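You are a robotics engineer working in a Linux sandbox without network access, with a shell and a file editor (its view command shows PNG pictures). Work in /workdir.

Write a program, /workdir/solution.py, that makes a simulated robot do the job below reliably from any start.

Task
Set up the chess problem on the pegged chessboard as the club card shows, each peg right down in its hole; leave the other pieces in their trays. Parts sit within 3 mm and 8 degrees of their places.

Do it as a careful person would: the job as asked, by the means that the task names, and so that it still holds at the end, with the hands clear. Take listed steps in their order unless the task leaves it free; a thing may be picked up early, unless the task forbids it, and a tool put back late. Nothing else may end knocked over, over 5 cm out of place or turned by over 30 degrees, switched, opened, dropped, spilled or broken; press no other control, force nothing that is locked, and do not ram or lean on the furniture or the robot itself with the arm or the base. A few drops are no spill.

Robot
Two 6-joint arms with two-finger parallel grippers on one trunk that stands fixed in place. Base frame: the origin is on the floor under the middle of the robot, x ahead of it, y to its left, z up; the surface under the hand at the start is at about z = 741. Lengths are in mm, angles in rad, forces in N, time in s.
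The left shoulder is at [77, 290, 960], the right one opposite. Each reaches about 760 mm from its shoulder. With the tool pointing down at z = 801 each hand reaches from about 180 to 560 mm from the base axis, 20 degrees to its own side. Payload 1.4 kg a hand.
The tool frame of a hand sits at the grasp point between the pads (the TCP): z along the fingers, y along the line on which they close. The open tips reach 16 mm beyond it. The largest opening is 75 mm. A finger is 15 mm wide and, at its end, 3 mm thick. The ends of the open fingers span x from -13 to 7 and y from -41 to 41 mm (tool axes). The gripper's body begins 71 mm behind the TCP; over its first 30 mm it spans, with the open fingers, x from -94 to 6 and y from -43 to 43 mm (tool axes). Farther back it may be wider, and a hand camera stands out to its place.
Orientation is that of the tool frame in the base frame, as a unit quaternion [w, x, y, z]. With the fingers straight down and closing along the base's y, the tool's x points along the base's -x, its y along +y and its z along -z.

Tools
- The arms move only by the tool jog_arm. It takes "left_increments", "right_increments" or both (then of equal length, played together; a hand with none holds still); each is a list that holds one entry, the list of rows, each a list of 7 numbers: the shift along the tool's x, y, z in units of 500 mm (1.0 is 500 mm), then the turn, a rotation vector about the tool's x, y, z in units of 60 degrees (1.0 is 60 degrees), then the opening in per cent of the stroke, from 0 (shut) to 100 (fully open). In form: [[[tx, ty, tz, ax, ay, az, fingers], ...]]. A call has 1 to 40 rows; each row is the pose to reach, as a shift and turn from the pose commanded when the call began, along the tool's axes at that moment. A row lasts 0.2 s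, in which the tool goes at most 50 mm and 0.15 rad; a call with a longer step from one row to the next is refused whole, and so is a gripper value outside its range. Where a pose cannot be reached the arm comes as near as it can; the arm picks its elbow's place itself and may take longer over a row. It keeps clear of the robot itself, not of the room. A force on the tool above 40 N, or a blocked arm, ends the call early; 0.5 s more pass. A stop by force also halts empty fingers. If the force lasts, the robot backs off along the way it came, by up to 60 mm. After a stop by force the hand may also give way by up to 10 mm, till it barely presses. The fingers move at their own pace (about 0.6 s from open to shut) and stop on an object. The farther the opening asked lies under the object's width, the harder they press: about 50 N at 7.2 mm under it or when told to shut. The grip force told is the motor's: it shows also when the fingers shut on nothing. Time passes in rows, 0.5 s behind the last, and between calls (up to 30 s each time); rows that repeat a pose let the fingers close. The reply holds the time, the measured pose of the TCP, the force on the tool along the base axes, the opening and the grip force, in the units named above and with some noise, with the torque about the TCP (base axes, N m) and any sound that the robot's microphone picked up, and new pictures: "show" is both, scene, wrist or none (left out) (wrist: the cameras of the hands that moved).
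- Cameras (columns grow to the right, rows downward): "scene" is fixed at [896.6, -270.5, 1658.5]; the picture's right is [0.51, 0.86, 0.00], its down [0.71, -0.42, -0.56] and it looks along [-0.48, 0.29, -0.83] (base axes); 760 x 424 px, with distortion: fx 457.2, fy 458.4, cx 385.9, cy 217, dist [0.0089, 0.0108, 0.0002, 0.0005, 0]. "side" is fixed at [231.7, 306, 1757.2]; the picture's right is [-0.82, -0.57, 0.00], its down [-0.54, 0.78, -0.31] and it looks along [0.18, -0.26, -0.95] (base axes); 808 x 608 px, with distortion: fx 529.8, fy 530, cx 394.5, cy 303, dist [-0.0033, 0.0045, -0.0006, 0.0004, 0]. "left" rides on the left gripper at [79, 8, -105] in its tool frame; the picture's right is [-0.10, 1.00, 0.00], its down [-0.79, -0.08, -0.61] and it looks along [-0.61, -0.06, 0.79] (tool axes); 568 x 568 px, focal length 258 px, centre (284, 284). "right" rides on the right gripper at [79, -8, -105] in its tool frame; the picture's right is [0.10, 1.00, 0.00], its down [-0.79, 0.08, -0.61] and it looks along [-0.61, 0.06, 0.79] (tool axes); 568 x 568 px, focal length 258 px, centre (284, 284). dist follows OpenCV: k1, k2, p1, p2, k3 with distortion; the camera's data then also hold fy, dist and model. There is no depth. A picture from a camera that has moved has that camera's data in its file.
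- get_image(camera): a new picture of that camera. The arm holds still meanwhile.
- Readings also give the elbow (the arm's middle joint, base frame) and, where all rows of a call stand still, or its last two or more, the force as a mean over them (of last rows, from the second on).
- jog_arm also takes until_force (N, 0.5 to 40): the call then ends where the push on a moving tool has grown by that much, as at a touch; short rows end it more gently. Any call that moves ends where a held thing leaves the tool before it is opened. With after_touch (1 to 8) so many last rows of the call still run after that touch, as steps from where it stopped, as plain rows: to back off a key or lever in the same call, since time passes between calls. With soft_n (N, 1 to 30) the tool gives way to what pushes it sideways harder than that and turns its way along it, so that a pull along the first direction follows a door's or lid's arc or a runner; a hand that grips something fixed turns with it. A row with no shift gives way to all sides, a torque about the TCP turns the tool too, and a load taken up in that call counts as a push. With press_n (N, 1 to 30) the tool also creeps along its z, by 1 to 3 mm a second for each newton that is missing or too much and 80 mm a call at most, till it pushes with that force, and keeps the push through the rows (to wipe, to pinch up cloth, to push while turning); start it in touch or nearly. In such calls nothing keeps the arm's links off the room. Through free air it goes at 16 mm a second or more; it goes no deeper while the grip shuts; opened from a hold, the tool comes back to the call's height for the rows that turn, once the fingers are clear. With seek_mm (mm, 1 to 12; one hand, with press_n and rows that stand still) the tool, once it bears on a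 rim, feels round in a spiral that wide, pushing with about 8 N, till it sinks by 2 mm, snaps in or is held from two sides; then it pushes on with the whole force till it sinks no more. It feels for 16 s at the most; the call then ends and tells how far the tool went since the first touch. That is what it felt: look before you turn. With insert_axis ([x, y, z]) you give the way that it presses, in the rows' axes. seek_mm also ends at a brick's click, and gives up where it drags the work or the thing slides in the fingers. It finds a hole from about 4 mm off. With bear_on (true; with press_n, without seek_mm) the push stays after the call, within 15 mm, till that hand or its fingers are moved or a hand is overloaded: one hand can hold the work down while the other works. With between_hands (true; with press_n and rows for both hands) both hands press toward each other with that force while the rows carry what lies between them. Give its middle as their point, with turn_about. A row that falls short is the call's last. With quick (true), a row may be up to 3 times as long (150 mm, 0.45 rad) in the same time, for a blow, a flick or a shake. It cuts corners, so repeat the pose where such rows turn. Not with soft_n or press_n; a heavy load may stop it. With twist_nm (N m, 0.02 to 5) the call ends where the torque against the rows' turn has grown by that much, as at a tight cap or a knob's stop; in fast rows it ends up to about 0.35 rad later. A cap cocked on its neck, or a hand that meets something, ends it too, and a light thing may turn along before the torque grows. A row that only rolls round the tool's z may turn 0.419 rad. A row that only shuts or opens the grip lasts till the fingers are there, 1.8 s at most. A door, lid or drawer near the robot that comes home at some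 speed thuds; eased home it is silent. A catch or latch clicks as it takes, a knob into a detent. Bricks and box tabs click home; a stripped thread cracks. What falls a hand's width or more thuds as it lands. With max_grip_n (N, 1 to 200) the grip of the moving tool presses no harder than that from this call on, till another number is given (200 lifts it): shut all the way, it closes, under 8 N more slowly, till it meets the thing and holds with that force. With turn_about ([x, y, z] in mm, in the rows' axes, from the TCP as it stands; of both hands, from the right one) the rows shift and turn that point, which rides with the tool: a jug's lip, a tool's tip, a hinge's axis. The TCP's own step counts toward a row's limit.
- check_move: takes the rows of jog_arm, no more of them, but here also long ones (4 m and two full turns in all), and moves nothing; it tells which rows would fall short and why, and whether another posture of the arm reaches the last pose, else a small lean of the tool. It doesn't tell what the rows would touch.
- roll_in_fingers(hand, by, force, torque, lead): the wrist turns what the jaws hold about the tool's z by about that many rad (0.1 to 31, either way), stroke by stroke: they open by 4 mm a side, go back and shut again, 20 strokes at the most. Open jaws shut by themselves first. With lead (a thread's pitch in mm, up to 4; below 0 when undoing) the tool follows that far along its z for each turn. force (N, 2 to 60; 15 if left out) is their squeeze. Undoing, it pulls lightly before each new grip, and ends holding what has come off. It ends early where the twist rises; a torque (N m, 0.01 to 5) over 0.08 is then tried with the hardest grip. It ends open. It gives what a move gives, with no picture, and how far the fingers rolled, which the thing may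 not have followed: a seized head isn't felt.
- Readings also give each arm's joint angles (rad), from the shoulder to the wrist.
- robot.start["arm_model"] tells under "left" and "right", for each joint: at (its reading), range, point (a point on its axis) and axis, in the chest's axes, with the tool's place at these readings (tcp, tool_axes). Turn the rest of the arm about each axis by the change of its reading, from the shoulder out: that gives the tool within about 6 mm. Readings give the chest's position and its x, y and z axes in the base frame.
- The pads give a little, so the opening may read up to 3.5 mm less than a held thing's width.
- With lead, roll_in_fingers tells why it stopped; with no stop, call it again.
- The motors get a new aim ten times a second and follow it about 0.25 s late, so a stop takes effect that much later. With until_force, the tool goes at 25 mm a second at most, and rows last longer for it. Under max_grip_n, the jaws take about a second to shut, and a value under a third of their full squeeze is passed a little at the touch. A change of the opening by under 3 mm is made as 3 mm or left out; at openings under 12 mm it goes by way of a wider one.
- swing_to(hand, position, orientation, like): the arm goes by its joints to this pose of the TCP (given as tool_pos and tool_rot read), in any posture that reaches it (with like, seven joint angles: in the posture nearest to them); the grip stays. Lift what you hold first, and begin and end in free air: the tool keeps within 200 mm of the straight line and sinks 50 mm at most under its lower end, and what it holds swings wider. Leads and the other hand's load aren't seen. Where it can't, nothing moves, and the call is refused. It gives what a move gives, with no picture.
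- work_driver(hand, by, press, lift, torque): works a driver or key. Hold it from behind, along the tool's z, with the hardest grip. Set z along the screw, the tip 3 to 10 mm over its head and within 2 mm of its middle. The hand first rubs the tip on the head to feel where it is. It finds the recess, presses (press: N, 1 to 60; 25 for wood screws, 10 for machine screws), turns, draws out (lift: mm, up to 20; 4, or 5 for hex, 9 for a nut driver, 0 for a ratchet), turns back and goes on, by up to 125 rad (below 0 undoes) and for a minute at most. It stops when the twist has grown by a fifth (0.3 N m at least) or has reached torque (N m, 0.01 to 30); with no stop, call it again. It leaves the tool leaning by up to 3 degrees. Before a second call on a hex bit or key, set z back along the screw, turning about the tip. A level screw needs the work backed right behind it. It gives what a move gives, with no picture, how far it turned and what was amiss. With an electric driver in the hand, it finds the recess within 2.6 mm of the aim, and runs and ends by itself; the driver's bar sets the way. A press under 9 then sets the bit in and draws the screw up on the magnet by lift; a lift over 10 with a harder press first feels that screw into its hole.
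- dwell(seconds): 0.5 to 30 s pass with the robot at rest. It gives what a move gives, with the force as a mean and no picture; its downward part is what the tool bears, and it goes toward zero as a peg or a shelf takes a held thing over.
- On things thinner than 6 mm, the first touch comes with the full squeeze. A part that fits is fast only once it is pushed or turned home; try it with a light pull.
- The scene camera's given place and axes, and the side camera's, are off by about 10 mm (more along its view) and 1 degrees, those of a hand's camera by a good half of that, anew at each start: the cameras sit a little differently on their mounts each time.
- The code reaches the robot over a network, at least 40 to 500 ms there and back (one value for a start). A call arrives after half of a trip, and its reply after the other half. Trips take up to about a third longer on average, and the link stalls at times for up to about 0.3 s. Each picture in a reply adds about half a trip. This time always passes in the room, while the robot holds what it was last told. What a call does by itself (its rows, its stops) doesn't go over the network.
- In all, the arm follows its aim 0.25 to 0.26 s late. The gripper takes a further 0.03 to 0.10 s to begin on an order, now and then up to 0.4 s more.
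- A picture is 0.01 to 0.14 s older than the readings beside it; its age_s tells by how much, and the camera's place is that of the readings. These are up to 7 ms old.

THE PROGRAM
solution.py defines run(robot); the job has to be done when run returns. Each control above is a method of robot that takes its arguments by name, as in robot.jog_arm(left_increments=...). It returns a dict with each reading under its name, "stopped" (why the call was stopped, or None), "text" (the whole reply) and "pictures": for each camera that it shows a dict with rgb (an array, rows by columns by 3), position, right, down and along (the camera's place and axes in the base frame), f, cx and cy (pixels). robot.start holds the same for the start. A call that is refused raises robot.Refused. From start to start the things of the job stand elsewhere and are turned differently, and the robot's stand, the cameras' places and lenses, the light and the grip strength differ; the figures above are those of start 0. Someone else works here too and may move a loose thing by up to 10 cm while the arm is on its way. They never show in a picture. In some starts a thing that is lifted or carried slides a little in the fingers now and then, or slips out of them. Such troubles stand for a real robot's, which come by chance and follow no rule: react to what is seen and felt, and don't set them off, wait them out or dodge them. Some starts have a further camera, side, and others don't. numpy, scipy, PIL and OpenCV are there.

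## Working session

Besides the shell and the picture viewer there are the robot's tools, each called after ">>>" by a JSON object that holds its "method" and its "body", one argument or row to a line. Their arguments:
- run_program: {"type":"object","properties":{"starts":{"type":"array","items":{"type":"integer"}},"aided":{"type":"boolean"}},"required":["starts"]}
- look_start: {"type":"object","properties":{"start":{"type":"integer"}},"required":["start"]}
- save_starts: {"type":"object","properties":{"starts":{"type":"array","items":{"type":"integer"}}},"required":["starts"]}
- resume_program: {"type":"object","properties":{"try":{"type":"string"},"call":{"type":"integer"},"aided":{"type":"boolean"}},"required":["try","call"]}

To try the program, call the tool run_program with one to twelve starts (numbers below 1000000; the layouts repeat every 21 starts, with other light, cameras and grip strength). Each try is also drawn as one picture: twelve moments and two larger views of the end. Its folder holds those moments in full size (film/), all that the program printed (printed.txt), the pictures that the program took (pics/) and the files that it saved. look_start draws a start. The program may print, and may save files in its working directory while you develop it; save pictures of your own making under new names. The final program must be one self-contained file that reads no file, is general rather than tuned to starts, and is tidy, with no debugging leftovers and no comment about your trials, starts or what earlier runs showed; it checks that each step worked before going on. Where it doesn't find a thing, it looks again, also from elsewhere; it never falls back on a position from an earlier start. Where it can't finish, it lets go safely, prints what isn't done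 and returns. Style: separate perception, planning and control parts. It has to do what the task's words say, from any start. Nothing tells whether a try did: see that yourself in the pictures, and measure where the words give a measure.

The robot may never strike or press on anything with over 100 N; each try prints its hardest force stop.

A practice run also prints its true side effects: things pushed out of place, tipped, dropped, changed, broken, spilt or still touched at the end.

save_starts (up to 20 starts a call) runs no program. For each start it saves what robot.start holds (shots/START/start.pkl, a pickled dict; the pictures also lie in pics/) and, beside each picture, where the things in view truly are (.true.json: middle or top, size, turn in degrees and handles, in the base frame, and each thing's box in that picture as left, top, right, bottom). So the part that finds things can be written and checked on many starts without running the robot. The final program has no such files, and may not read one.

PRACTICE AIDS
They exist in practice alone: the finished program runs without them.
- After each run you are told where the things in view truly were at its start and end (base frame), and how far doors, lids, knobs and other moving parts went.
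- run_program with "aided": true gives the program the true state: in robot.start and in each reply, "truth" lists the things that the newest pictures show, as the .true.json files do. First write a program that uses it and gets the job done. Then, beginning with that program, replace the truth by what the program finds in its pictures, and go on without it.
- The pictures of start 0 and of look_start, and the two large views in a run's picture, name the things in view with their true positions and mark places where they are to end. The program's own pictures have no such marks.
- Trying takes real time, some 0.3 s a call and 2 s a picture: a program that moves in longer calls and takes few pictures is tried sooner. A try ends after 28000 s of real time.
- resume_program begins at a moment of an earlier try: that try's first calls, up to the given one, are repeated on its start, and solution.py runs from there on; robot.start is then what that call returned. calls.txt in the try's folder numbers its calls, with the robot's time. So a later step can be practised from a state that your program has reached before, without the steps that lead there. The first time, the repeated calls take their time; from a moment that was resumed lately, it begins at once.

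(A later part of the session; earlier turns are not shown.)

```bash
cd /workdir && wc -l src/* dev/hook.py dev/trace.py && cat build.sh && ls runs
```

```text
   185 src/a_geometry.py
   127 src/b_things.py
   250 src/c_camera.py
   286 src/d_furniture.py
   328 src/e_pieces.py
   125 src/g_scene.py
   118 src/h_clearance.py
    85 src/i_paths.py
   315 src/j_grasps.py
    88 src/k_arm.py
   102 src/l_crew.py
   199 src/m_handling.py
   113 src/n_job.py
    65 dev/hook.py
    74 dev/trace.py
  2460 total
#!/bin/bash
# build.sh [extra dev files]
cd /workdir
python - "$@" <<'P'
import glob,sys
s='\n\n\n'.join(open(f).read().strip('\n') for f in sorted(glob.glob('src/[a-z]_*.py')))+'\n'
for f in sys.argv[1:]: s+=open('dev/'+f+'.py').read()+'\n'
open('solution.py','w').write(s);compile(s,'solution.py','exec');print(len(s.splitlines()),'lines')
P
003_start0
003_start5
004_start0
005_start0
006_start0
007_start0
007_start12
007_start13
007_start19
007_start2
007_start5
007_start7
007_start9
008_start0
009_start0
010_start0
011_start0
012_start0
013_start1
013_start14
```

```bash
cd /workdir && cat src/a_geometry.py src/b_things.py src/c_camera.py src/d_furniture.py
```

```text
"""Sets up the chess problem of the club card on the pegged chessboard."""

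import itertools
from dataclasses import dataclass, field, replace
from functools import cached_property

import cv2
import numpy as np
from scipy import ndimage
from scipy.linalg import cho_factor, cho_solve
from scipy.spatial import ConvexHull
from scipy.spatial.distance import cdist
from scipy.spatial.transform import Rotation

# ======================================================================================
# Geometry. Poses are 4 x 4 matrices in the base frame; lengths in mm, angles in rad.
# ======================================================================================

DEG = np.pi / 180
EX, EY, UP = np.eye(3)
DICE = np.vstack([np.eye(3), -np.eye(3)])


def unit(v):
    v = np.asarray(v, float)
    return v / np.maximum(np.linalg.norm(v, axis=-1, keepdims=True), 1e-9)


def norm(v):
    return np.sqrt(np.einsum("...i,...i", v, v))


def level(v):
    """The horizontal part of a vector."""
    return np.asarray(v, float) * [1, 1, 0]


def angle_between(a, b):
    return np.arccos(np.clip(np.sum(unit(a) * unit(b), axis=-1), -1, 1))


def rotation(vector):
    """The rotation matrices of rotation vectors."""
    vector = np.array(vector, float)
    if vector.ndim == 1:
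        return cv2.Rodrigues(vector)[0]
    return Rotation.from_rotvec(vector.reshape(-1, 3)).as_matrix().reshape(vector.shape + (3,))


def about(axis, angle):
    return rotation(np.asarray(angle, float)[..., None] * axis)


def turn_of(matrix):
    """The rotation vector of a rotation matrix or pose."""
    return Rotation.from_matrix(np.array(matrix[..., :3, :3])).as_rotvec()


def aligning(a, b):
    """The least rotation that turns the direction a into the direction b."""
    return rotation(unit(np.cross(a, b)) * angle_between(a, b))


def pose(axes=np.eye(3), origin=(0, 0, 0)):
    axes, origin = np.asarray(axes), np.asarray(origin)
    result = np.zeros(np.broadcast_shapes(axes.shape[:-2], origin.shape[:-1]) + (4, 4))
    result[..., :3, :3], result[..., :3, 3], result[..., 3, 3] = axes, origin, 1
    return result


def inverse(frame):
    axes = np.swapaxes(frame[..., :3, :3], -1, -2)
    return pose(axes, -(axes @ frame[..., :3, 3:])[..., 0])


def shifted(frame, shift):
    return pose(frame[..., :3, :3], frame[..., :3, 3] + shift)


def out_of(frame, points):
    """Points given in a frame, as seen from the frame's parent."""
    return np.asarray(points, float) @ frame[:3, :3].T + frame[:3, 3]


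def into(frame, points):
    """Points given in a frame's parent, as seen from the frame."""
    return (np.asarray(points, float) - frame[:3, 3]) @ frame[:3, :3]


def carried(frames, points):
    """Points that ride on each of some frames."""
    return points[:, :3] @ np.swapaxes(frames[..., :3, :3], -1, -2) + frames[..., None, :3, 3]


def twisted(frame, twist):
    """A frame shifted by twist[:3] and turned about its own origin by twist[3:]."""
    return pose(rotation(twist[..., 3:]) @ frame[..., :3, :3], frame[..., :3, 3] + twist[..., :3])


def twist_between(a, b):
    return np.r_[b[:3, 3] - a[:3, 3], turn_of(b[:3, :3] @ a[:3, :3].T)]


def bearing(v):
    return np.arctan2(v[..., 1], v[..., 0])


def lattice(xs, ys, zs=(0.0,)):
    """All points with the given coordinates, as a list."""
    return np.stack(np.meshgrid(xs, ys, zs, indexing="ij"), -1).reshape(-1, 3).astype(float)


BALL_CORNERS = unit(lattice(*[[-1, 0, 1]] * 3))

# ======================================================================================
# The robot's build. The right arm is the mirror image of the left one.
# ======================================================================================

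HANDS = ("left", "right")
OTHER = {"left": "right", "right": "left"}
SIDE = {"left": 1.0, "right": -1.0}
JOINT_RANGE = np.array([[-2.583, 3.019], [-1.536, 2.059], [0.035, 3.054],
                        [-1.536, 1.536], [0.035, 3.107], [-2.059, 2.059]])
JOINT_OFFSETS = np.array([[60, 300, 960], [20, 0, 0], [0, 0, 264],
                          [-60, 0, 245], [0, 0, 74], [0, 0, 0]], float)
JOINT_AXES = np.array([-UP, EY, EY, EY, -EX, EY])
WRIST_TO_TCP = np.array([44.0, 0.0, 166.3])
TOOL_AXES_AT_ZERO = np.array([EX, UP, -EY]).T
UPPER_ARM, FOREARM, WRIST_LINK = norm(JOINT_OFFSETS[2:5])
STRAIGHT_ELBOW = np.arctan2(60, 245)
FULL_OPENING, FINGERTIP = 75.0, 16.0


def mirrored(hand, frame):
    flip = np.diag([1, SIDE[hand], 1, 1])
    return flip @ frame @ flip


def shoulder(hand):
    return JOINT_OFFSETS[0] * [1, SIDE[hand], 1]


def arm_chain(hand, joints):
    """For joint angles: the joints' places, their axes and the tool's pose."""
    axes, place, places, directions = np.eye(3), np.zeros(joints.shape[:-1] + (3,)), [], []
    for k in range(6):
        place = place + axes @ JOINT_OFFSETS[k]
        axes = axes @ about(JOINT_AXES[k], joints[..., k])
        places.append(place)
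        directions.append(axes @ JOINT_AXES[k])
    axes = axes @ TOOL_AXES_AT_ZERO
    flip = np.array([1, SIDE[hand], 1])
    return (np.stack(places, -2) * flip, np.stack(directions, -2) * flip * SIDE[hand],
            mirrored(hand, pose(axes, place + axes @ WRIST_TO_TCP)))


def tool_at(hand, joints):
    return arm_chain(hand, joints)[2]


def joints_for(hand, tool):
    """The joint angles for tool poses, and the arm's slack there: about how many mm the
    tool stays inside the limits of joints and reach (negative if it is beyond them)."""
    tool = mirrored(hand, tool)
    wrist = tool[..., :3, 3] - tool[..., :3, :3] @ WRIST_TO_TCP - JOINT_OFFSETS[0]
    swing = -bearing(wrist)
    axes = about(UP, swing) @ tool[..., :3, :3] @ TOOL_AXES_AT_ZERO.T
    pitch = np.arctan2(-axes[..., 0, 1], -axes[..., 2, 1]) % (2 * np.pi)
    bend = np.arccos(np.clip(axes[..., 1, 1], -1, 1))
    roll = np.arctan2(-axes[..., 1, 0], axes[..., 1, 2])
    out = norm(wrist[..., :2]) - JOINT_OFFSETS[1, 0] - WRIST_LINK * np.sin(pitch)
    rise = wrist[..., 2] - WRIST_LINK * np.cos(pitch)
    span = np.hypot(out, rise)
    fold = np.arccos(np.clip((span**2 - UPPER_ARM**2 - FOREARM**2) / (2 * UPPER_ARM * FOREARM), -1, 1))
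    lift = np.arctan2(out, rise) - np.arctan2(FOREARM * np.sin(fold), UPPER_ARM + FOREARM * np.cos(fold))
    elbow = fold + STRAIGHT_ELBOW
    joints = np.stack([swing, lift, elbow, pitch - lift - elbow, bend, roll], -1)
    room = np.minimum(joints - JOINT_RANGE[:, 0], JOINT_RANGE[:, 1] - joints).min(-1)
    return joints, np.minimum(200 * room, UPPER_ARM + FOREARM - span)


def facing(heading, tilt=0.0):
    """Tool axes with the camera looking toward a heading and the fingers pointing down, then
    tilted so that they point ahead, which lowers the camera."""
    return about(UP, heading) @ np.diag([-1.0, 1.0, -1.0]) @ about(EY, -np.asarray(tilt))
# The open left gripper's outline as its camera sees it (tool frame), how each corner follows
# the opening, and the corners at which a sharp edge to the next one begins.
GRIPPER_CORNERS = np.array([
    [6.3, -62.33, -65.41], [6.3, -62.2, -52.7], [6.3, -44.74, -10.89], [6.3, -40.05, 16.0],
    [6.3, -37.38, 16.0], [-4.89, -37.38, 16.0], [-17.58, -37.55, 2.76], [-55.01, -40.2, -37.84],
    [-1.38, -15.13, -68.75], [-1.19, -3.19, -68.86], [6.3, 2.5, -74.58], [6.3, 2.44, -68.06],
    [6.3, 6.12, -62.39], [6.3, 25.05, -62.42], [-44.89, 39.36, -27.56], [-17.58, 37.55, 2.76],
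    [-4.89, 37.38, 16.0], [6.3, 37.38, 16.0], [6.3, 40.05, 16.0], [6.3, 44.74, -10.89],
    [6.3, 60.4, -48.82], [6.3, 60.54, -53.16], [6.3, 60.57, -68.12]])
GRIPPER_TRAVEL = np.array([-0.5] * 8 + [0.0] * 2 + [0.5] * 13)
GRIPPER_EDGES = np.array([0, 1, 2, 3, 4, 5, 6, 8, 10, 12, 14, 15, 16, 17, 18, 19, 21])


def gripper_outline(hand, opening):
    return (GRIPPER_CORNERS + np.outer(GRIPPER_TRAVEL * (opening - FULL_OPENING), EY)) * [1, SIDE[hand], 1]


# ======================================================================================
# The things of the job. The frames of board and trays lie on the table, under their middles.
# ======================================================================================

TABLE = 741.0  # All heights count from the table; what it differs from this goes into the arms' errors.
SQUARE, BOARD_HALF, BOARD_TOP = 30.0, 140.0, 22.0
TRAY_HALF = np.array([130.0, 155.0])
TRAY_FLOOR, RIM_TOP, RIM_WIDTH = 5.0, 9.0, 4.0
RACK_MIDDLE, RACK_HALF, RACK_TOP = np.array([0.0, -30.0]), np.array([90.0, 65.0]), 17.0
RACK_HOLES = lattice([-60, 0, 60], [-65, 5], [RACK_TOP])
HOLE_RADIUS, PEG_LENGTH = 3.2, 10.0
COLOURS = ("white", "black")
SQUARES = [file + rank for file in "abcdefgh" for rank in "12345678"]


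def box(middle, half, top):
    """The low and high corner of a box that stands on the table."""
    return np.r_[np.subtract(middle, half), 0.0], np.r_[np.add(middle, half), top]


BOARD_BOX = box([0, 0], BOARD_HALF, BOARD_TOP)
TRAY_BOXES = [box([0, 0], TRAY_HALF, TRAY_FLOOR), box(RACK_MIDDLE, RACK_HALF, RACK_TOP)] + [
    box(way * (TRAY_HALF - RIM_WIDTH / 2), np.where(way, RIM_WIDTH / 2, TRAY_HALF), RIM_TOP)
    for way in np.array([[1, 0], [-1, 0], [0, 1], [0, -1]])]


def ball_profile(middle, radius, start):
    angles = np.linspace(np.arcsin((start - middle) / radius), 1.4, 9)
    return list(zip(middle + radius * np.sin(angles), radius * np.cos(angles)))


class Shape:
    """A kind of piece. Its frame sits at the peg's tip, with z up its axis. It is turned to a
    profile of (height, radius); slabs of (half thickness, [(height, x)]) are added to that."""

    FOOT = [(0, 1.4), (3, 2.9), (10, 2.9), (10.01, 9.5), (14, 9.5)]

    def __init__(self, kind, profile, slabs=()):
        self.kind, self.profile, self.round = kind, np.array(self.FOOT + profile, float), not slabs
        edges = np.diff(self.profile, axis=0)
        hollow = 1 + np.flatnonzero(edges[:-1, 0] * edges[1:, 1] > edges[:-1, 1] * edges[1:, 0])
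        circle = about(UP, np.arange(28) * np.pi / 14)[:, :, 0] * 1.004
        self.parts = [np.vstack([radius * circle + height * UP for height, radius in self.profile[first:last + 1]])
                      for first, last in zip(np.r_[0, hollow], np.r_[hollow, len(edges)])]
        self.parts += [np.array([[x, y, height] for height, x in outline for y in (-half, half)], float)
                       for half, outline in slabs]
        self.corners = np.vstack(self.parts)
        self.firsts = np.cumsum([0] + [len(part) for part in self.parts])
        self.length = self.corners[:, 2].max()

    @cached_property
    def _faces(self):
        return [np.unique(ConvexHull(part).equations.round(4), axis=0) for part in self.parts]

    def contains(self, points):
        return np.any([(points @ faces[:, :3].T + faces[:, 3]).max(-1) < 0 for faces in self._faces], axis=0)

    @cached_property
    def filling(self):
        """Points a millimetre apart all through the piece."""
        points = lattice(np.arange(-11, 12), np.arange(-10, 11), np.arange(0.5, self.length))
        return points[self.contains(points)]

    @cached_property
    def balls(self):
        """Balls along the axis that hold the piece."""
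        heights = np.linspace(3, self.length - 3, int(self.length / 6))
        return np.array([[0, 0, height, 1 + norm(self.filling[np.abs(self.filling[:, 2] - height) < 3, :2]).max()]
                         for height in heights])

    @cached_property
    def resting_tilt(self):
        """How far the axis is from the vertical when the piece lies on its flank."""
        head = self.corners[self.corners[:, 2] > 25]
        return np.pi / 2 + np.arctan((9.5 - head[:, 1]) / (head[:, 2] - 14)).min()

    def width_at(self, height):
        """The width that pads meet round a height."""
        return 2 * norm(self.filling[np.abs(self.filling[:, 2] - height) < 6, :2]).max()

    @cached_property
    def _distances(self):
        outside = np.ones((31, 31, int(self.length) + 8), bool)
        outside[tuple((self.filling + [15, 15, 3.5]).round().astype(int).T)] = False
        return np.where(outside, ndimage.distance_transform_edt(outside) - 0.4,
                        0.6 - ndimage.distance_transform_edt(~outside))

    def gap(self, points):
        """How far points lie outside the piece; below zero inside it."""
        cells = points + [15, 15, 3.5]
        inner = np.clip(cells, 0, np.array(self._distances.shape) - 1)
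        gap = norm(cells - inner)
        near = gap < 20
        gap[near] += ndimage.map_coordinates(self._distances, inner[near].T, order=1)
        gap[~near] += 4
        return gap


SHAPES = {shape.kind: shape for shape in (
    Shape("king", [(16, 7.4), (40, 4.6), (42, 7.5), (44, 4.8), (55, 7.3), (57, 3), (57.2, 1.8), (62, 1.8),
                   (62.1, 3.4), (65.5, 3.4), (65.6, 1.8), (69, 1.8)]),
    Shape("queen", [(16, 7.3), (39, 4.1), (40.7, 7.2), (42.7, 4.2), (54.8, 8.1), (55.7, 3)]
          + ball_profile(57.8, 2.4, 56.3)),
    Shape("bishop", [(16, 7.0), (33, 3.8), (34.7, 6.8), (36.5, 3.8), (39, 5.5), (41.5, 6.0), (45, 4.8)]
          + ball_profile(51.2, 2.0, 49.9)),
    Shape("rook", [(16, 7.4), (34, 5.8), (35.5, 8.1), (42.5, 8.1), (45.8, 7.7)]),
    Shape("pawn", [(16, 6.5), (25.3, 3.6), (26.8, 5.8)] + ball_profile(33.4, 6.0, 28.3)),
    Shape("knight", [(16, 7.6), (19.3, 7.0)],
          [(4.0, [(19.3, 5.2), (48.8, 1.0), (48.8, 0), (41, -6), (31, -8), (19.3, -6.4)]),
           (3.4, [(45, 2.2), (36, 9.8), (33, 8.6), (32.3, 5.5), (38, 1)])]))}
# ======================================================================================
# Perception: pictures, and where the hand cameras truly are.
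# ======================================================================================

def sample(image, pixels):
    """The image's values at pixel positions, interpolated."""
    flat = np.asarray(pixels, np.float32).reshape(-1, 2)
    width = min(max(len(flat), 1), 4096)
    padded = np.concatenate([flat, np.zeros((width - len(flat) % width, 2), np.float32)])
    values = cv2.remap(image, padded.reshape(-1, width, 2), None, cv2.INTER_LINEAR)
    return values.reshape((-1,) + image.shape[2:])[:len(flat)].reshape(pixels.shape[:-1] + image.shape[2:])


def find_steps(image, pixels, normals, reach):
    """How far along each normal, within reach pixels, the image rises most (or, if it has
    colours, changes most), and by how much."""
    along = np.arange(-np.ceil(reach) - 1.5, np.ceil(reach) + 1.6, 0.5)
    profile = sample(image, pixels[:, None] + along[:, None] * normals[:, None])
    rise, along = profile[:, 4:] - profile[:, :-4], along[2:-2]
    rise = norm(rise) if rise.ndim == 3 else rise
    best = 1 + np.argmax((rise * (1 - 0.4 * (along / along[-1])**2))[:, 1:-1], axis=1)
    before, peak, after = (rise[np.arange(len(best)), best + k] for k in (-1, 0, 1))
    fraction = 0.5 * (before - after) / np.minimum(before - 2 * peak + after, -1e-6)
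    return along[best] + 0.5 * np.clip(fraction, -1, 1), np.maximum(peak, 0)


def line_points(starts, ends, spacing):
    """Points spread over line segments, the direction at each, and its segment's number."""
< truncated lines 341-581 >
...)].astype(float)


def warp(homography, points):
    return cv2.perspectiveTransform(np.asarray(points, float).reshape(-1, 1, 2), homography).reshape(np.shape(points))


def grow_grid(crossings, pitch):
    """The largest regular grid of about that pitch among points: its places and grid numbers."""
    best = np.zeros((0, 2)), np.zeros((0, 2))
    for seed in crossings[:30]:
        steps = [step for step in crossings - seed if 0.72 * pitch < norm(step) < 1.28 * pitch]
        pairs = [(a, b) for a in steps for b in steps if a[0] * b[1] - a[1] * b[0] > 0.9 * norm(a) * norm(b)]
        if not pairs:
            continue
        mapping = np.linalg.inv(np.vstack([np.c_[pairs[0][0], pairs[0][1], seed], UP]))
        for extent in (1, 2, 3, 4, 6, 6):
            numbers = warp(mapping, crossings)
            fits = (norm(numbers - np.round(numbers)) < 0.18) & (np.abs(numbers).max(1) < extent + 0.5)
            mapping = cv2.findHomography(crossings[fits], np.round(numbers[fits]))[0] if fits.sum() > 5 else None
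            if mapping is None:
                break
        if mapping is not None and fits.sum() > len(best[0]):
            best = crossings[fits], np.round(numbers[fits])
    return best


def camera_from_points(view, points, pixels):
    """The camera's pose in the frame of some coplanar points that it sees."""
    _, turn, shift = cv2.solvePnP(points, (pixels - view.centre) / view.focal, np.eye(3), None,
                                  flags=cv2.SOLVEPNP_SQPNP)
    return inverse(pose(rotation(turn.ravel()), shift.ravel()))


def set_level(frame):
    return pose(about(UP, bearing(frame[:3, 0])), [*frame[:2, 3], TABLE])


class Board:
    """The chessboard: x runs from file a to file h, y from rank 1 to rank 8."""

    def __init__(self, frame):
        self.frame = frame

    @property
    def away(self):
        """The direction along the board's edges that leads away from the robot."""
        return max(DICE @ self.frame[:3, :3].T, key=lambda way: way[0])

    def hole(self, square):
        file, rank = ord(square[0]) - ord("a"), int(square[1]) - 1
        return out_of(self.frame, [(file - 3.5) * SQUARE, (rank - 3.5) * SQUARE, BOARD_TOP])

    @staticmethod
    def search(view):
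        """Returns the board's frame if the picture shows enough of it, and a point on it if the
        picture shows some of it."""
        xs, ys, top = np.arange(200, 900, 2.0), np.arange(-500, 600, 2.0), TABLE + BOARD_TOP
        crossings = checker_crossings(*view.from_above(np.log(view.grey + 10), xs, ys, top), 4, 0.36)
        places, numbers = grow_grid(crossings, SQUARE / 2)
        if len(places) < 12:
            return None, None
        windows = np.abs(numbers - lattice(range(-6, 7), range(-6, 7))[:, None, :2]).max(-1) <= 3
        second, first = np.argsort(windows.sum(1))[-2:]
        places, numbers = places[windows[first]], numbers[windows[first]]
        places = np.c_[xs[0] + 2 * places[:, 0], ys[0] + 2 * places[:, 1], np.full(len(places), top)]
        if len(places) < max(30, windows[second].sum() + 2):
            return None, places.mean(0)
        points = np.c_[(numbers - numbers.min(0) - 3) * SQUARE, np.full(len(places), BOARD_TOP)]
        frame = view.camera @ inverse(camera_from_points(view, points, view.project(places)))
        turns = [frame @ pose(about(UP, k * np.pi / 2)) for k in range(4)]
        diagonal = [[k + 9, k, BOARD_TOP] for k in (np.arange(8) - 3.5) * SQUARE]
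        shades = [np.median(sample(view.grey, view.project(out_of(turn, diagonal)))) for turn in turns[:2]]
        turns = turns[int(np.argmin(shades))::2]
        lettering = [Board._lettering(view, turn) / max(shades) for turn in turns]
        if not np.all(np.isfinite(lettering)) or abs(lettering[0] - lettering[1]) < 0.15:
            return None, places.mean(0)
        return turns[int(np.argmax(lettering))], places.mean(0)

    @staticmethod
    def _lettering(view, frame):
        """How much light print the two borders that should bear the letters and numbers show."""
        strip = lattice(np.arange(-110, 111), np.arange(-134, -125), [BOARD_TOP])
        points = out_of(frame, np.vstack([strip, strip[:, [1, 0, 2]]]))
        shades = sample(view.grey, view.project(points))[view.shows(points)]
        return np.ptp(np.percentile(shades, [40, 94])) if len(shades) > len(points) / 3 else np.nan

    def sight(self, view, reach):
        """Finds the squares' corners within reach mm of where the view's pose expects them."""
        half = 12 + int(2 * min(reach, 12))
        span = np.arange(-half, half + 1) / 2
        patch = lattice(span, span).reshape(len(span), len(span), 3)
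        ramp = np.clip(np.arange(-12, 13) / 2, -1, 1)
        template = np.outer(ramp, ramp).astype(np.float32)
        points, pixels, strays = [], [], 0
        for i, j in itertools.product(range(-4, 5), repeat=2):
            corner = np.array([i * SQUARE, j * SQUARE, BOARD_TOP])
            place = out_of(self.frame, corner)
            if not view.shows(place + lattice([-4, 4], [-4, 4])).all() or unit(view.eye - place)[2] < 0.17:
                continue
            image = sample(view.grey, view.project(out_of(self.frame, corner + patch)))
            match = cv2.matchTemplate(image, template * (1 if (i + j) % 2 else -1), cv2.TM_CCOEFF_NORMED)
            row, column = np.unravel_index(match.argmax(), match.shape)
            if match[row, column] < 0.9:
                continue
            if max(abs(i), abs(j)) == 4:
                strays += 1
                continue
            found = cv2.cornerSubPix(cv2.GaussianBlur(image, (0, 0), 1.2), np.float32([[column + 12, row + 12]]),
                                     (8, 8), (-1, -1), (3, 15, 0.02))[0]
            points.append(place)
            pixels.append(view.project(out_of(self.frame, corner + [*(found[::-1] - half) / 2, 0])))
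        return Sighting.of_points(*(([], []) if strays > 1 else (points, pixels)), 0.25)


def rectangle(middle, half, height=0.0):
    """The corners of a level rectangle, anticlockwise."""
    return np.c_[middle + half * np.array([[-1, -1], [1, -1], [1, 1], [-1, 1]]), np.full(4, height)]


def behind_box(eye, points, low, high):
    """Which points a box hides from an eye; all in the box's frame."""
    way = eye - points
    way = np.where(np.abs(way) < 1e-6, 1e-6, way)
    a, b = (low - points) / way, (high - points) / way
    return np.maximum(np.minimum(a, b).max(-1), 0) < np.minimum(np.maximum(a, b).min(-1), 1)


class Tray:
    """A shallow wooden tray with a rack of six holes."""

    def __init__(self, frame):
        self.frame = frame

    @classmethod
    def search(cls, views, board):
        """The trays, two at the most, that the pictures show beside the board."""
        step, half = 5.0, 46
        xs, ys = np.arange(100, 1000, step), board.frame[1, 3] + np.arange(-750, 750, step)
        off_board = np.abs(into(board.frame, lattice(xs, ys))[:, :2]).max(1).reshape(len(xs), -1) - BOARD_HALF
        total, count = np.zeros((2, len(xs), len(ys)))
        for view in views:
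            image, valid = view.from_above(cv2.GaussianBlur(view.colour, (0, 0), 1), xs, ys, TABLE + TRAY_FLOOR)
            valid &= off_board > 12
            warmth = np.log((image[..., 0] + 8) / (image[..., 2] + 8))
            plain = np.percentile(warmth[valid & (off_board < 60)], 30)
            total += np.clip((warmth - plain - 0.2) / 0.08, -1, 1) * valid
            count += valid
        evidence = (total / np.maximum(count, 1)).astype(np.float32)
        span, headings, matches = np.arange(-half, half + 1) * step, np.arange(0, 180, 2) * DEG, []
        for heading in headings:
            beyond = (np.abs(lattice(span, span) @ about(UP, heading))[:, :2] - TRAY_HALF).max(1)
            inner, outer = beyond < 0, (beyond > 0) & (beyond < 22)
            template = (inner / inner.sum() - outer / outer.sum()).reshape(len(span), -1) / 2
            matches.append(cv2.matchTemplate(evidence, template.astype(np.float32), cv2.TM_CCORR))
        matches, trays = np.array(matches), []
        while len(trays) < 2 and matches.max() > 0.45:
            turn, row, column = np.unravel_index(matches.argmax(), matches.shape)
            matches[:, max(row - half, 0):row + half, max(column - half, 0):column + half] = 0
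            frames = [pose(about(UP, headings[turn] + flip), [xs[row + half], ys[column + half], TABLE])
                      for flip in (0, np.pi)]
            tray = cls(min(frames, key=lambda frame: cls._rack_hue(views, frame)))
            if tray.fit(views):
                trays.append(tray)
        return trays

    @staticmethod
    def _rack_hue(views, frame):
        """Green over red where the rack should be; the rack's wood is redder than the floor's."""
        strip = out_of(frame, lattice(np.arange(-70, 71, 4), np.arange(-80, -49, 4), [RACK_TOP]))
        colours = np.vstack([sample(view.colour, view.project(strip))[view.shows(strip)] for view in views]) + 1
        return np.median(colours[:, 1] / colours[:, 0]) if len(colours) else 1.0

    def fit(self, views):
        """Shifts and turns the tray onto its edges in pictures of known pose; tells if it fits."""
        for reach in (14, 8, 5, 2, 2):
            sightings = [self.sight(view, reach) for view in views]
            rows = np.vstack([twist_rows(s.points, view.sensitivity(s.points, s.normals), self.frame[:3, 3])
                              for view, s in zip(views, sightings)]) * [1, 1, 0, 0, 0, 1]
            miss = np.concatenate([s.misses(view) for view, s in zip(views, sightings)])
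            weight = np.concatenate([s.weights for s in sightings]) / (1 + (3 * miss / reach)**2)
            self.frame = twisted(self.frame, np.linalg.solve(rows.T @ (rows * weight[:, None]) + 1e-2 * np.eye(6),
                                                             rows.T @ (weight * miss)))
        agreeing = np.concatenate([s.agreeing(view) for view, s in zip(views, sightings)])
        return agreeing.sum() > 100 and agreeing.mean() > 0.5

    def hides(self, eye, points, margin=0.0):
        """Which points lie behind the rack or the rim."""
        eye, points = into(self.frame, eye), into(self.frame, points)
        hidden = np.zeros(points.shape[:-1], bool)
        for low, high in TRAY_BOXES[1:]:
            hidden |= behind_box(eye, points, low - margin, high + margin)
        return hidden

    def _outline(self, view, middle, half, foot, top):
        """Points and tangents along a box's outline: the foot of its near sides, else their top."""
        corners = rectangle(middle, half)
        ahead = unit(np.roll(corners, -1, 0) - corners)
        points, tangents, _ = line_points(corners + 8 * ahead, np.roll(corners, -1, 0) - 8 * ahead, 6.0)
        near = np.sum(np.cross(tangents, UP) * (into(self.frame, view.eye) - points), 1) > 0
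        points[:, 2] = np.where(near, foot, top)
        return out_of(self.frame, points), tangents @ self.frame[:3, :3].T, near

    def sight(self, view, reach):
        """Finds the tray's outline, the rack's edges and its empty holes within about reach mm."""
        around = out_of(self.frame, line_points(rectangle(0, TRAY_HALF + 14),
                                                np.roll(rectangle(0, TRAY_HALF + 14), 1, 0), 10.0)[0])
        table = sample(view.colour, view.project(around[view.shows(around)])) + 1
        cast = np.percentile(table[:, 0] / table[:, 2], 30) if len(table) else 1.0
        wood = np.maximum(view.colour[..., 0] - np.float32(cast) * view.colour[..., 2], -3)
        points, tangents, _ = self._outline(view, 0, TRAY_HALF, 3.0, RIM_TOP)
        sighting = self._sight_edges(view, wood, points, tangents, reach, 1.2)
        sighting += self._sight_holes(view, min(reach, 20))
        if reach <= 5:
            points, tangents, near = self._outline(view, RACK_MIDDLE, RACK_HALF, RACK_TOP - 0.4, RACK_TOP)
            sighting += self._sight_edges(view, view.grey, points[near], tangents[near], reach, 1.2)
        return sighting

    def _sight_edges(self, view, image, points, tangents, reach, accuracy):
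        keep = view.shows(points) & ~self.hides(view.eye, points, -0.5) & (unit(view.eye - points)[:, 2] > 0.3)
        points = points[keep]
        pixels, normals, sensitivity = view.edge_geometry(points, tangents[keep])
        scale = np.median(norm(sensitivity)) if len(points) else 1.0
        miss, rise = find_steps(cv2.GaussianBlur(image, (0, 0), 0.9), pixels, normals, max(2.0, reach * scale))
        pixels = pixels + miss[:, None] * normals
        weights = np.clip((rise - 3) / 10, 0, 1) * (sample(view.unmasked, pixels) > 0)
        return Sighting(points, pixels, normals, weights / accuracy**2)

    def _sight_holes(self, view, reach):
        half = 11 + int(2 * reach)
        span = np.arange(-half, half + 1) / 2
        patch = lattice(span, span).reshape(len(span), len(span), 3)
        disc = np.arange(-11, 12) / 2
        template = np.clip(np.hypot(disc[:, None], disc) - HOLE_RADIUS + 0.5, 0, 1).astype(np.float32)
        points, pixels = [], []
        for hole in out_of(self.frame, RACK_HOLES):
            if not view.shows(hole + lattice([-5, 5], [-5, 5])).all():
                continue
            match = cv2.matchTemplate(sample(view.grey, view.project(hole + patch)), template, cv2.TM_CCOEFF_NORMED)
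            if match.max() > 0.82:
                middle = np.array(ndimage.center_of_mass(np.maximum(match - match.max() + 0.12, 0)))
                points.append(hole)
                pixels.append(view.project(hole + [*(middle + 11 - half) / 2, 0]))
        return Sighting.of_points(points, pixels, 0.4)


def register(view, landmarks, doubt):
    """Corrects the view's pose by the board or trays, chiefly the first of them. Returns the tool
    pose that the picture alone tells and its covariance, or None if they don't fit."""
    expected, best, most = view.tool, None, 9
    for reaches in ((6, 4, 2), (14, 8, 5, 3, 2), (28, 14, 8, 5, 3, 2)):
        view.tool = expected
        for reach in reaches:
            sighting = landmarks[0].sight(view, reach)
            for further in (landmark.sight(view, reach) for landmark in landmarks[1:]):
                sighting += replace(further, weights=further.weights * 0.1)
            information, pull = adjust_view(view, sighting, expected, doubt * reaches[0] / 2, 0.6 * reach)
        agreeing = sighting.agreeing(view)
        if agreeing.sum() > most and agreeing.mean() > 0.6:
            best, most = (view.tool, information, pull), agreeing.sum() + 3
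            if agreeing.sum() > 30 and agreeing.mean() > 0.85:
                break
    if best is None:
        view.tool = expected
        return None
    view.tool, information, pull = best
    covariance = np.linalg.inv(information + np.diag(np.array([50.0] * 3 + [0.2] * 3)**-2))
    return twisted(view.tool, covariance @ pull), covariance
```

```bash
cd /workdir && cat src/c_camera.py; sed -n 1,35p src/d_furniture.py
```

```text
# ======================================================================================
# Perception: pictures, and where the hand cameras truly are.
# ======================================================================================

def sample(image, pixels):
    """The image's values at pixel positions, interpolated."""
    flat = np.asarray(pixels, np.float32).reshape(-1, 2)
    width = min(max(len(flat), 1), 4096)
    padded = np.concatenate([flat, np.zeros((width - len(flat) % width, 2), np.float32)])
    values = cv2.remap(image, padded.reshape(-1, width, 2), None, cv2.INTER_LINEAR)
    return values.reshape((-1,) + image.shape[2:])[:len(flat)].reshape(pixels.shape[:-1] + image.shape[2:])


def find_steps(image, pixels, normals, reach):
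    """How far along each normal, within reach pixels, the image rises most (or, if it has
    colours, changes most), and by how much."""
    along = np.arange(-np.ceil(reach) - 1.5, np.ceil(reach) + 1.6, 0.5)
    profile = sample(image, pixels[:, None] + along[:, None] * normals[:, None])
    rise, along = profile[:, 4:] - profile[:, :-4], along[2:-2]
    rise = norm(rise) if rise.ndim == 3 else rise
    best = 1 + np.argmax((rise * (1 - 0.4 * (along / along[-1])**2))[:, 1:-1], axis=1)
    before, peak, after = (rise[np.arange(len(best)), best + k] for k in (-1, 0, 1))
    fraction = 0.5 * (before - after) / np.minimum(before - 2 * peak + after, -1e-6)
    return along[best] + 0.5 * np.clip(fraction, -1, 1), np.maximum(peak, 0)


def line_points(starts, ends, spacing):
    """Points spread over line segments, the direction at each, and its segment's number."""
    counts = np.maximum(1, np.round(norm(ends - starts) / spacing)).astype(int)
    which = np.repeat(np.arange(len(counts)), counts)
    share = (np.arange(len(which)) - (np.cumsum(counts) - counts)[which] + 0.5) / counts[which]
    return starts[which] + share[:, None] * (ends - starts)[which], unit(ends - starts)[which], which


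class View:
    """One picture of a hand camera, with the best estimate of the tool's pose at that moment."""

    def __init__(self, picture, hand, reading, opening, tool, mount):
        self.rgb = np.asarray(picture["rgb"], np.uint8)
        self.focal = float(picture["f"])
        self.centre = np.array([picture["cx"], picture["cy"]], float) - 0.5
        self.hand, self.reading, self.opening = hand, reading, opening
        self.tool, self.mount = tool, mount
        self.located, self.evidence = False, None

    @property
    def camera(self):
        return self.tool @ self.mount

    @property
    def eye(self):
        return self.camera[:3, 3]

    @cached_property
    def colour(self):
        return self.rgb.astype(np.float32)

    @cached_property
    def grey(self):
        return np.ascontiguousarray(self.colour[..., 1])

    @cached_property
    def unmasked(self):
        """Nonzero where neither the picture's border nor the camera's own gripper is."""
        outline = self.project(out_of(self.tool, gripper_outline(self.hand, self.opening)))
        height, width = self.rgb.shape[:2]
        corners = [[width / 2 + SIDE[self.hand] * width * k, height + 150] for k in (0.5, -0.5)]
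        mask = np.ones((height, width), np.uint8)
        cv2.fillPoly(mask, [np.round(np.vstack([outline, corners])).astype(np.int32)], 0)
        mask[:2] = mask[-2:] = mask[:, :2] = mask[:, -2:] = 0
        return cv2.erode(mask, cv2.getStructuringElement(cv2.MORPH_ELLIPSE, (7, 7)))

    def block(self, balls):
        """Masks what lies behind some balls."""
        depths = into(self.camera, balls[:, :3])[:, 2]
        balls = balls[depths > balls[:, 3] + 5]
        for rim in self.project(balls[:, None, :3] + balls[:, None, 3:] * BALL_CORNERS):
            cv2.fillConvexPoly(self.unmasked, cv2.convexHull(np.round(rim).astype(np.int32)), 0)

    def project(self, points):
        local = into(self.camera, points)
        return np.clip(self.centre + self.focal * local[..., :2] / np.maximum(local[..., 2:], 1e-3), -3e3, 3e3)

    def rays(self, pixels):
        flat = (pixels - self.centre) / self.focal
        return unit(np.concatenate([flat, np.ones_like(flat[..., :1])], -1) @ self.camera[:3, :3].T)

    def shows(self, points):
        return sample(self.unmasked, self.project(points)) > 0

    def edge_geometry(self, points, tangents):
        """For points on edges: their pixels, the normals in the picture (to the left of the
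        tangents), and how many pixels along its normal each point goes per mm of its shift."""
        pixels = self.project(points)
        normals = unit(self.project(points + 0.1 * tangents) - pixels)[:, ::-1] * [1, -1]
        return pixels, normals, self.sensitivity(points, normals)

    def sensitivity(self, points, normals):
        camera = self.camera
        local = into(camera, points)
        depth = np.maximum(local[:, 2:], 1.0)
        slope = np.c_[normals, -np.sum(normals * local[:, :2], 1, keepdims=True) / depth]
        return (slope * self.focal / depth) @ camera[:3, :3].T

    def from_above(self, image, xs, ys, height):
        """The image laid onto a level plane (rows along x, columns along y), and where it holds."""
        pixels = self.project(lattice(xs, ys, [height])).reshape(len(xs), len(ys), 2)
        return sample(image, pixels), sample(self.unmasked, pixels) > 0


def twist_rows(points, sensitivity, pivot):
    """Pixels per unit of a twist of the points about a pivot."""
    return np.c_[sensitivity, np.cross(points - pivot, sensitivity)]


def measure_mount(views):
    """The camera's pose in the tool frame, from the outline of its own open gripper. The
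    mean of several pictures keeps that outline sharp and smears the background."""
    first = views[0]
    mean = np.mean([np.minimum(view.colour.mean(2), 130) for view in views], 0).astype(np.float32)
    outline = gripper_outline(first.hand, first.opening)
    points, tangents, _ = line_points(outline[GRIPPER_EDGES], outline[GRIPPER_EDGES + 1], 2.0)
    tangents = tangents * SIDE[first.hand]
    probe = View({"rgb": first.rgb, "f": first.focal, "cx": first.centre[0] + 0.5, "cy": first.centre[1] + 0.5},
                 first.hand, None, first.opening, np.eye(4), first.mount)
    for blur, step, count in ((4.0, 2.5, 11), (1.5, 1.0, 3)):
        smooth = cv2.GaussianBlur(np.log(mean + 10), (0, 0), blur)
        shifts = lattice(*[np.arange(-count, count + 1) * step] * 3)
        normals = probe.edge_geometry(points, tangents)[1][::2] * blur
        pixels = probe.project(points[None, ::2] - shifts[:, None])
        contrast = np.clip(sample(smooth, pixels + normals) - sample(smooth, pixels - normals), -0.1, 0.3)
        probe.mount = shifted(probe.mount, shifts[contrast.mean(1).argmax()])
    stiffness = np.array([1e-3] * 3 + [(0.7 * DEG)**-2] * 3)
    for reach in (6, 4, 3, 2, 2, 2):
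        pixels, normals, sensitivity = probe.edge_geometry(points, tangents)
        miss, rise = find_steps(mean, pixels, normals, reach)
        rows = -twist_rows(points, sensitivity, probe.eye)
        weight = np.clip(rise / 15, 0, 1) / (1 + (5 * miss / reach)**2) / 0.5**2
        pull = stiffness * twist_between(probe.mount, first.mount)
        probe.mount = twisted(probe.mount, np.linalg.solve(
            rows.T @ (rows * weight[:, None]) + np.diag(stiffness), rows.T @ (weight * miss) + pull))
    return probe.mount if np.mean((np.abs(miss) < 1) & (rise > 3)) > 0.7 else None


class ArmErrors:
    """How a tool truly lies beside its reading: a Gaussian process over the arm's postures,
    which learns from every picture that shows the board or a tray."""

    SMOOTH = np.array([6.0] * 3 + [1.2 * DEG] * 3)**2
    LOCAL = np.array([1.0] * 3 + [0.2 * DEG] * 3)**2
    PLAY = np.array([0.5] * 3 + [0.1 * DEG] * 3)**2
    JOINT_OFFSET = 2.5 * DEG
    MEMORY = 110

    def __init__(self, hand):
        self.hand, self.readings, self.errors, self.noises = hand, [], [], []
        self.known = self.factor = self.weights = None

    def _describe(self, readings):
        readings = readings.reshape(-1, 4, 4)
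        places, axes, _ = arm_chain(self.hand, joints_for(self.hand, readings)[0])
        effects = np.concatenate([np.cross(axes, readings[:, None, :3, 3] - places), axes], -1)
        where = np.c_[readings[:, :3, 3] / 450, readings[:, :3, 2] / 1.8, readings[:, :3, 0] / 3.5]
        return where, effects.transpose(0, 2, 1).reshape(-1, 6) * self.JOINT_OFFSET

    def _covariance(self, a, b):
        apart = np.sum((a[0][:, None] - b[0][None])**2, -1)
        return (a[1] @ b[1].T + np.kron(np.exp(-apart / 2), np.diag(self.SMOOTH))
                + np.kron(np.exp(-8 * apart), np.diag(self.LOCAL)))

    def learn(self, reading, tool, noise):
        if len(self.readings) == self.MEMORY:
            apart = norm(self.known[0][:, None] - self.known[0][None]) + 1e3 * np.tri(self.MEMORY)
            for record in (self.readings, self.errors, self.noises):
                del record[apart.min(1).argmin()]
        self.readings.append(reading)
        self.errors.append(twist_between(reading, tool))
        self.noises.append(noise + np.diag(self.PLAY))
        self.known = self._describe(np.array(self.readings))
        covariance = self._covariance(self.known, self.known)
        for k, block in enumerate(self.noises):
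            covariance[6 * k:6 * k + 6, 6 * k:6 * k + 6] += block
        self.factor = cho_factor(covariance)
        self.weights = cho_solve(self.factor, np.ravel(self.errors))

    def error(self, readings):
        if not self.readings:
            return np.zeros(readings.shape[:-2] + (6,))
        where, effects = self._describe(readings)
        apart = np.sum((where[:, None] - self.known[0][None])**2, -1)
        weights = self.weights.reshape(-1, 6)
        error = ((effects @ (self.known[1].T @ self.weights)).reshape(-1, 6)
                 + np.exp(-apart / 2) @ weights * self.SMOOTH + np.exp(-8 * apart) @ weights * self.LOCAL
                 + np.exp(-20 * apart[:, -1:]) * weights[-1] * self.PLAY)
        return error.reshape(readings.shape[:-2] + (6,))

    def doubt(self, reading):
        here = self._describe(reading)
        covariance = self._covariance(here, here) + np.diag(self.PLAY)
        if self.readings:
            shared = self._covariance(here, self.known)
            covariance -= shared @ cho_solve(self.factor, shared.T)
        return covariance

    def true_pose(self, reading):
        return twisted(reading, self.error(reading))

    def reading_for(self, tool):
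        reading = tool
        for _ in range(3):
            reading = twisted(tool, -self.error(reading))
        return reading


@dataclass
class Sighting:
    """Known points measured in a picture: each is seen on the line through `pixels` that
    lies across `normals`."""
    points: np.ndarray
    pixels: np.ndarray
    normals: np.ndarray
    weights: np.ndarray

    @classmethod
    def of_points(cls, points, pixels, accuracy):
        return cls(np.repeat(points, 2, 0).reshape(-1, 3), np.repeat(pixels, 2, 0).reshape(-1, 2),
                   np.tile(np.eye(2), (len(points), 1)), np.full(2 * len(points), accuracy**-2.0))

    def __add__(self, other):
        return Sighting(*(np.concatenate(pair) for pair in zip(vars(self).values(), vars(other).values())))

    def misses(self, view):
        return np.sum((self.pixels - view.project(self.points)) * self.normals, 1)

    def agreeing(self, view):
        return np.exp(-self.misses(view)**2) * (self.weights > 0)


def adjust_view(view, sighting, expected, doubt, tolerance):
    """Moves the view's tool pose to where the sighting and the expected pose agree best.
    Returns what the sighting alone tells: an information matrix and its pull on the pose."""
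    stiffness = np.linalg.inv(doubt)
    for slack in (4, 2, 1, 1):
        miss = sighting.misses(view)
        rows = -twist_rows(sighting.points, view.sensitivity(sighting.points, sighting.normals), view.tool[:3, 3])
        weight = sighting.weights / (1 + (miss / (slack * tolerance))**2)**2
        information, pull = rows.T @ (rows * weight[:, None]), rows.T @ (weight * miss)
        step = np.linalg.solve(information + stiffness, pull + stiffness @ twist_between(view.tool, expected))
        view.tool = twisted(view.tool, step)
    return information, pull - information @ step
# ======================================================================================
# Perception: the board and the trays.
# ======================================================================================

def checker_crossings(image, valid, radius, least_contrast):
    """The (row, column) places where four squares of a checker pattern meet, strongest first."""
    span = np.arange(-radius - 1, radius + 2)
    offsets = span[:, None] + 1j * span[None]
    ring = np.exp(-(np.abs(offsets) - radius)**2)

    def harmonic(order):
        kernel = ring * np.exp(1j * order * np.angle(offsets)) / ring.sum()
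        return np.hypot(cv2.filter2D(image, -1, kernel.real), cv2.filter2D(image, -1, kernel.imag))

    response = (harmonic(2) - 1.5 * harmonic(1)) * ndimage.binary_erosion(valid, iterations=radius)
    response = cv2.GaussianBlur(response, (0, 0), 0.7)
    peaks = np.argwhere((response == ndimage.maximum_filter(response, 2 * radius + 1))
                        & (response > least_contrast / 6))
    return peaks[np.argsort(-response[tuple(peaks.T)])].astype(float)


def warp(homography, points):
    return cv2.perspectiveTransform(np.asarray(points, float).reshape(-1, 1, 2), homography).reshape(np.shape(points))


def grow_grid(crossings, pitch):
    """The largest regular grid of about that pitch among points: its places and grid numbers."""
    best = np.zeros((0, 2)), np.zeros((0, 2))
    for seed in crossings[:30]:
        steps = [step for step in crossings - seed if 0.72 * pitch < norm(step) < 1.28 * pitch]
        pairs = [(a, b) for a in steps for b in steps if a[0] * b[1] - a[1] * b[0] > 0.9 * norm(a) * norm(b)]
        if not pairs:
            continue
        mapping = np.linalg.inv(np.vstack([np.c_[pairs[0][0], pairs[0][1], seed], UP]))
        for extent in (1, 2, 3, 4, 6, 6):
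```

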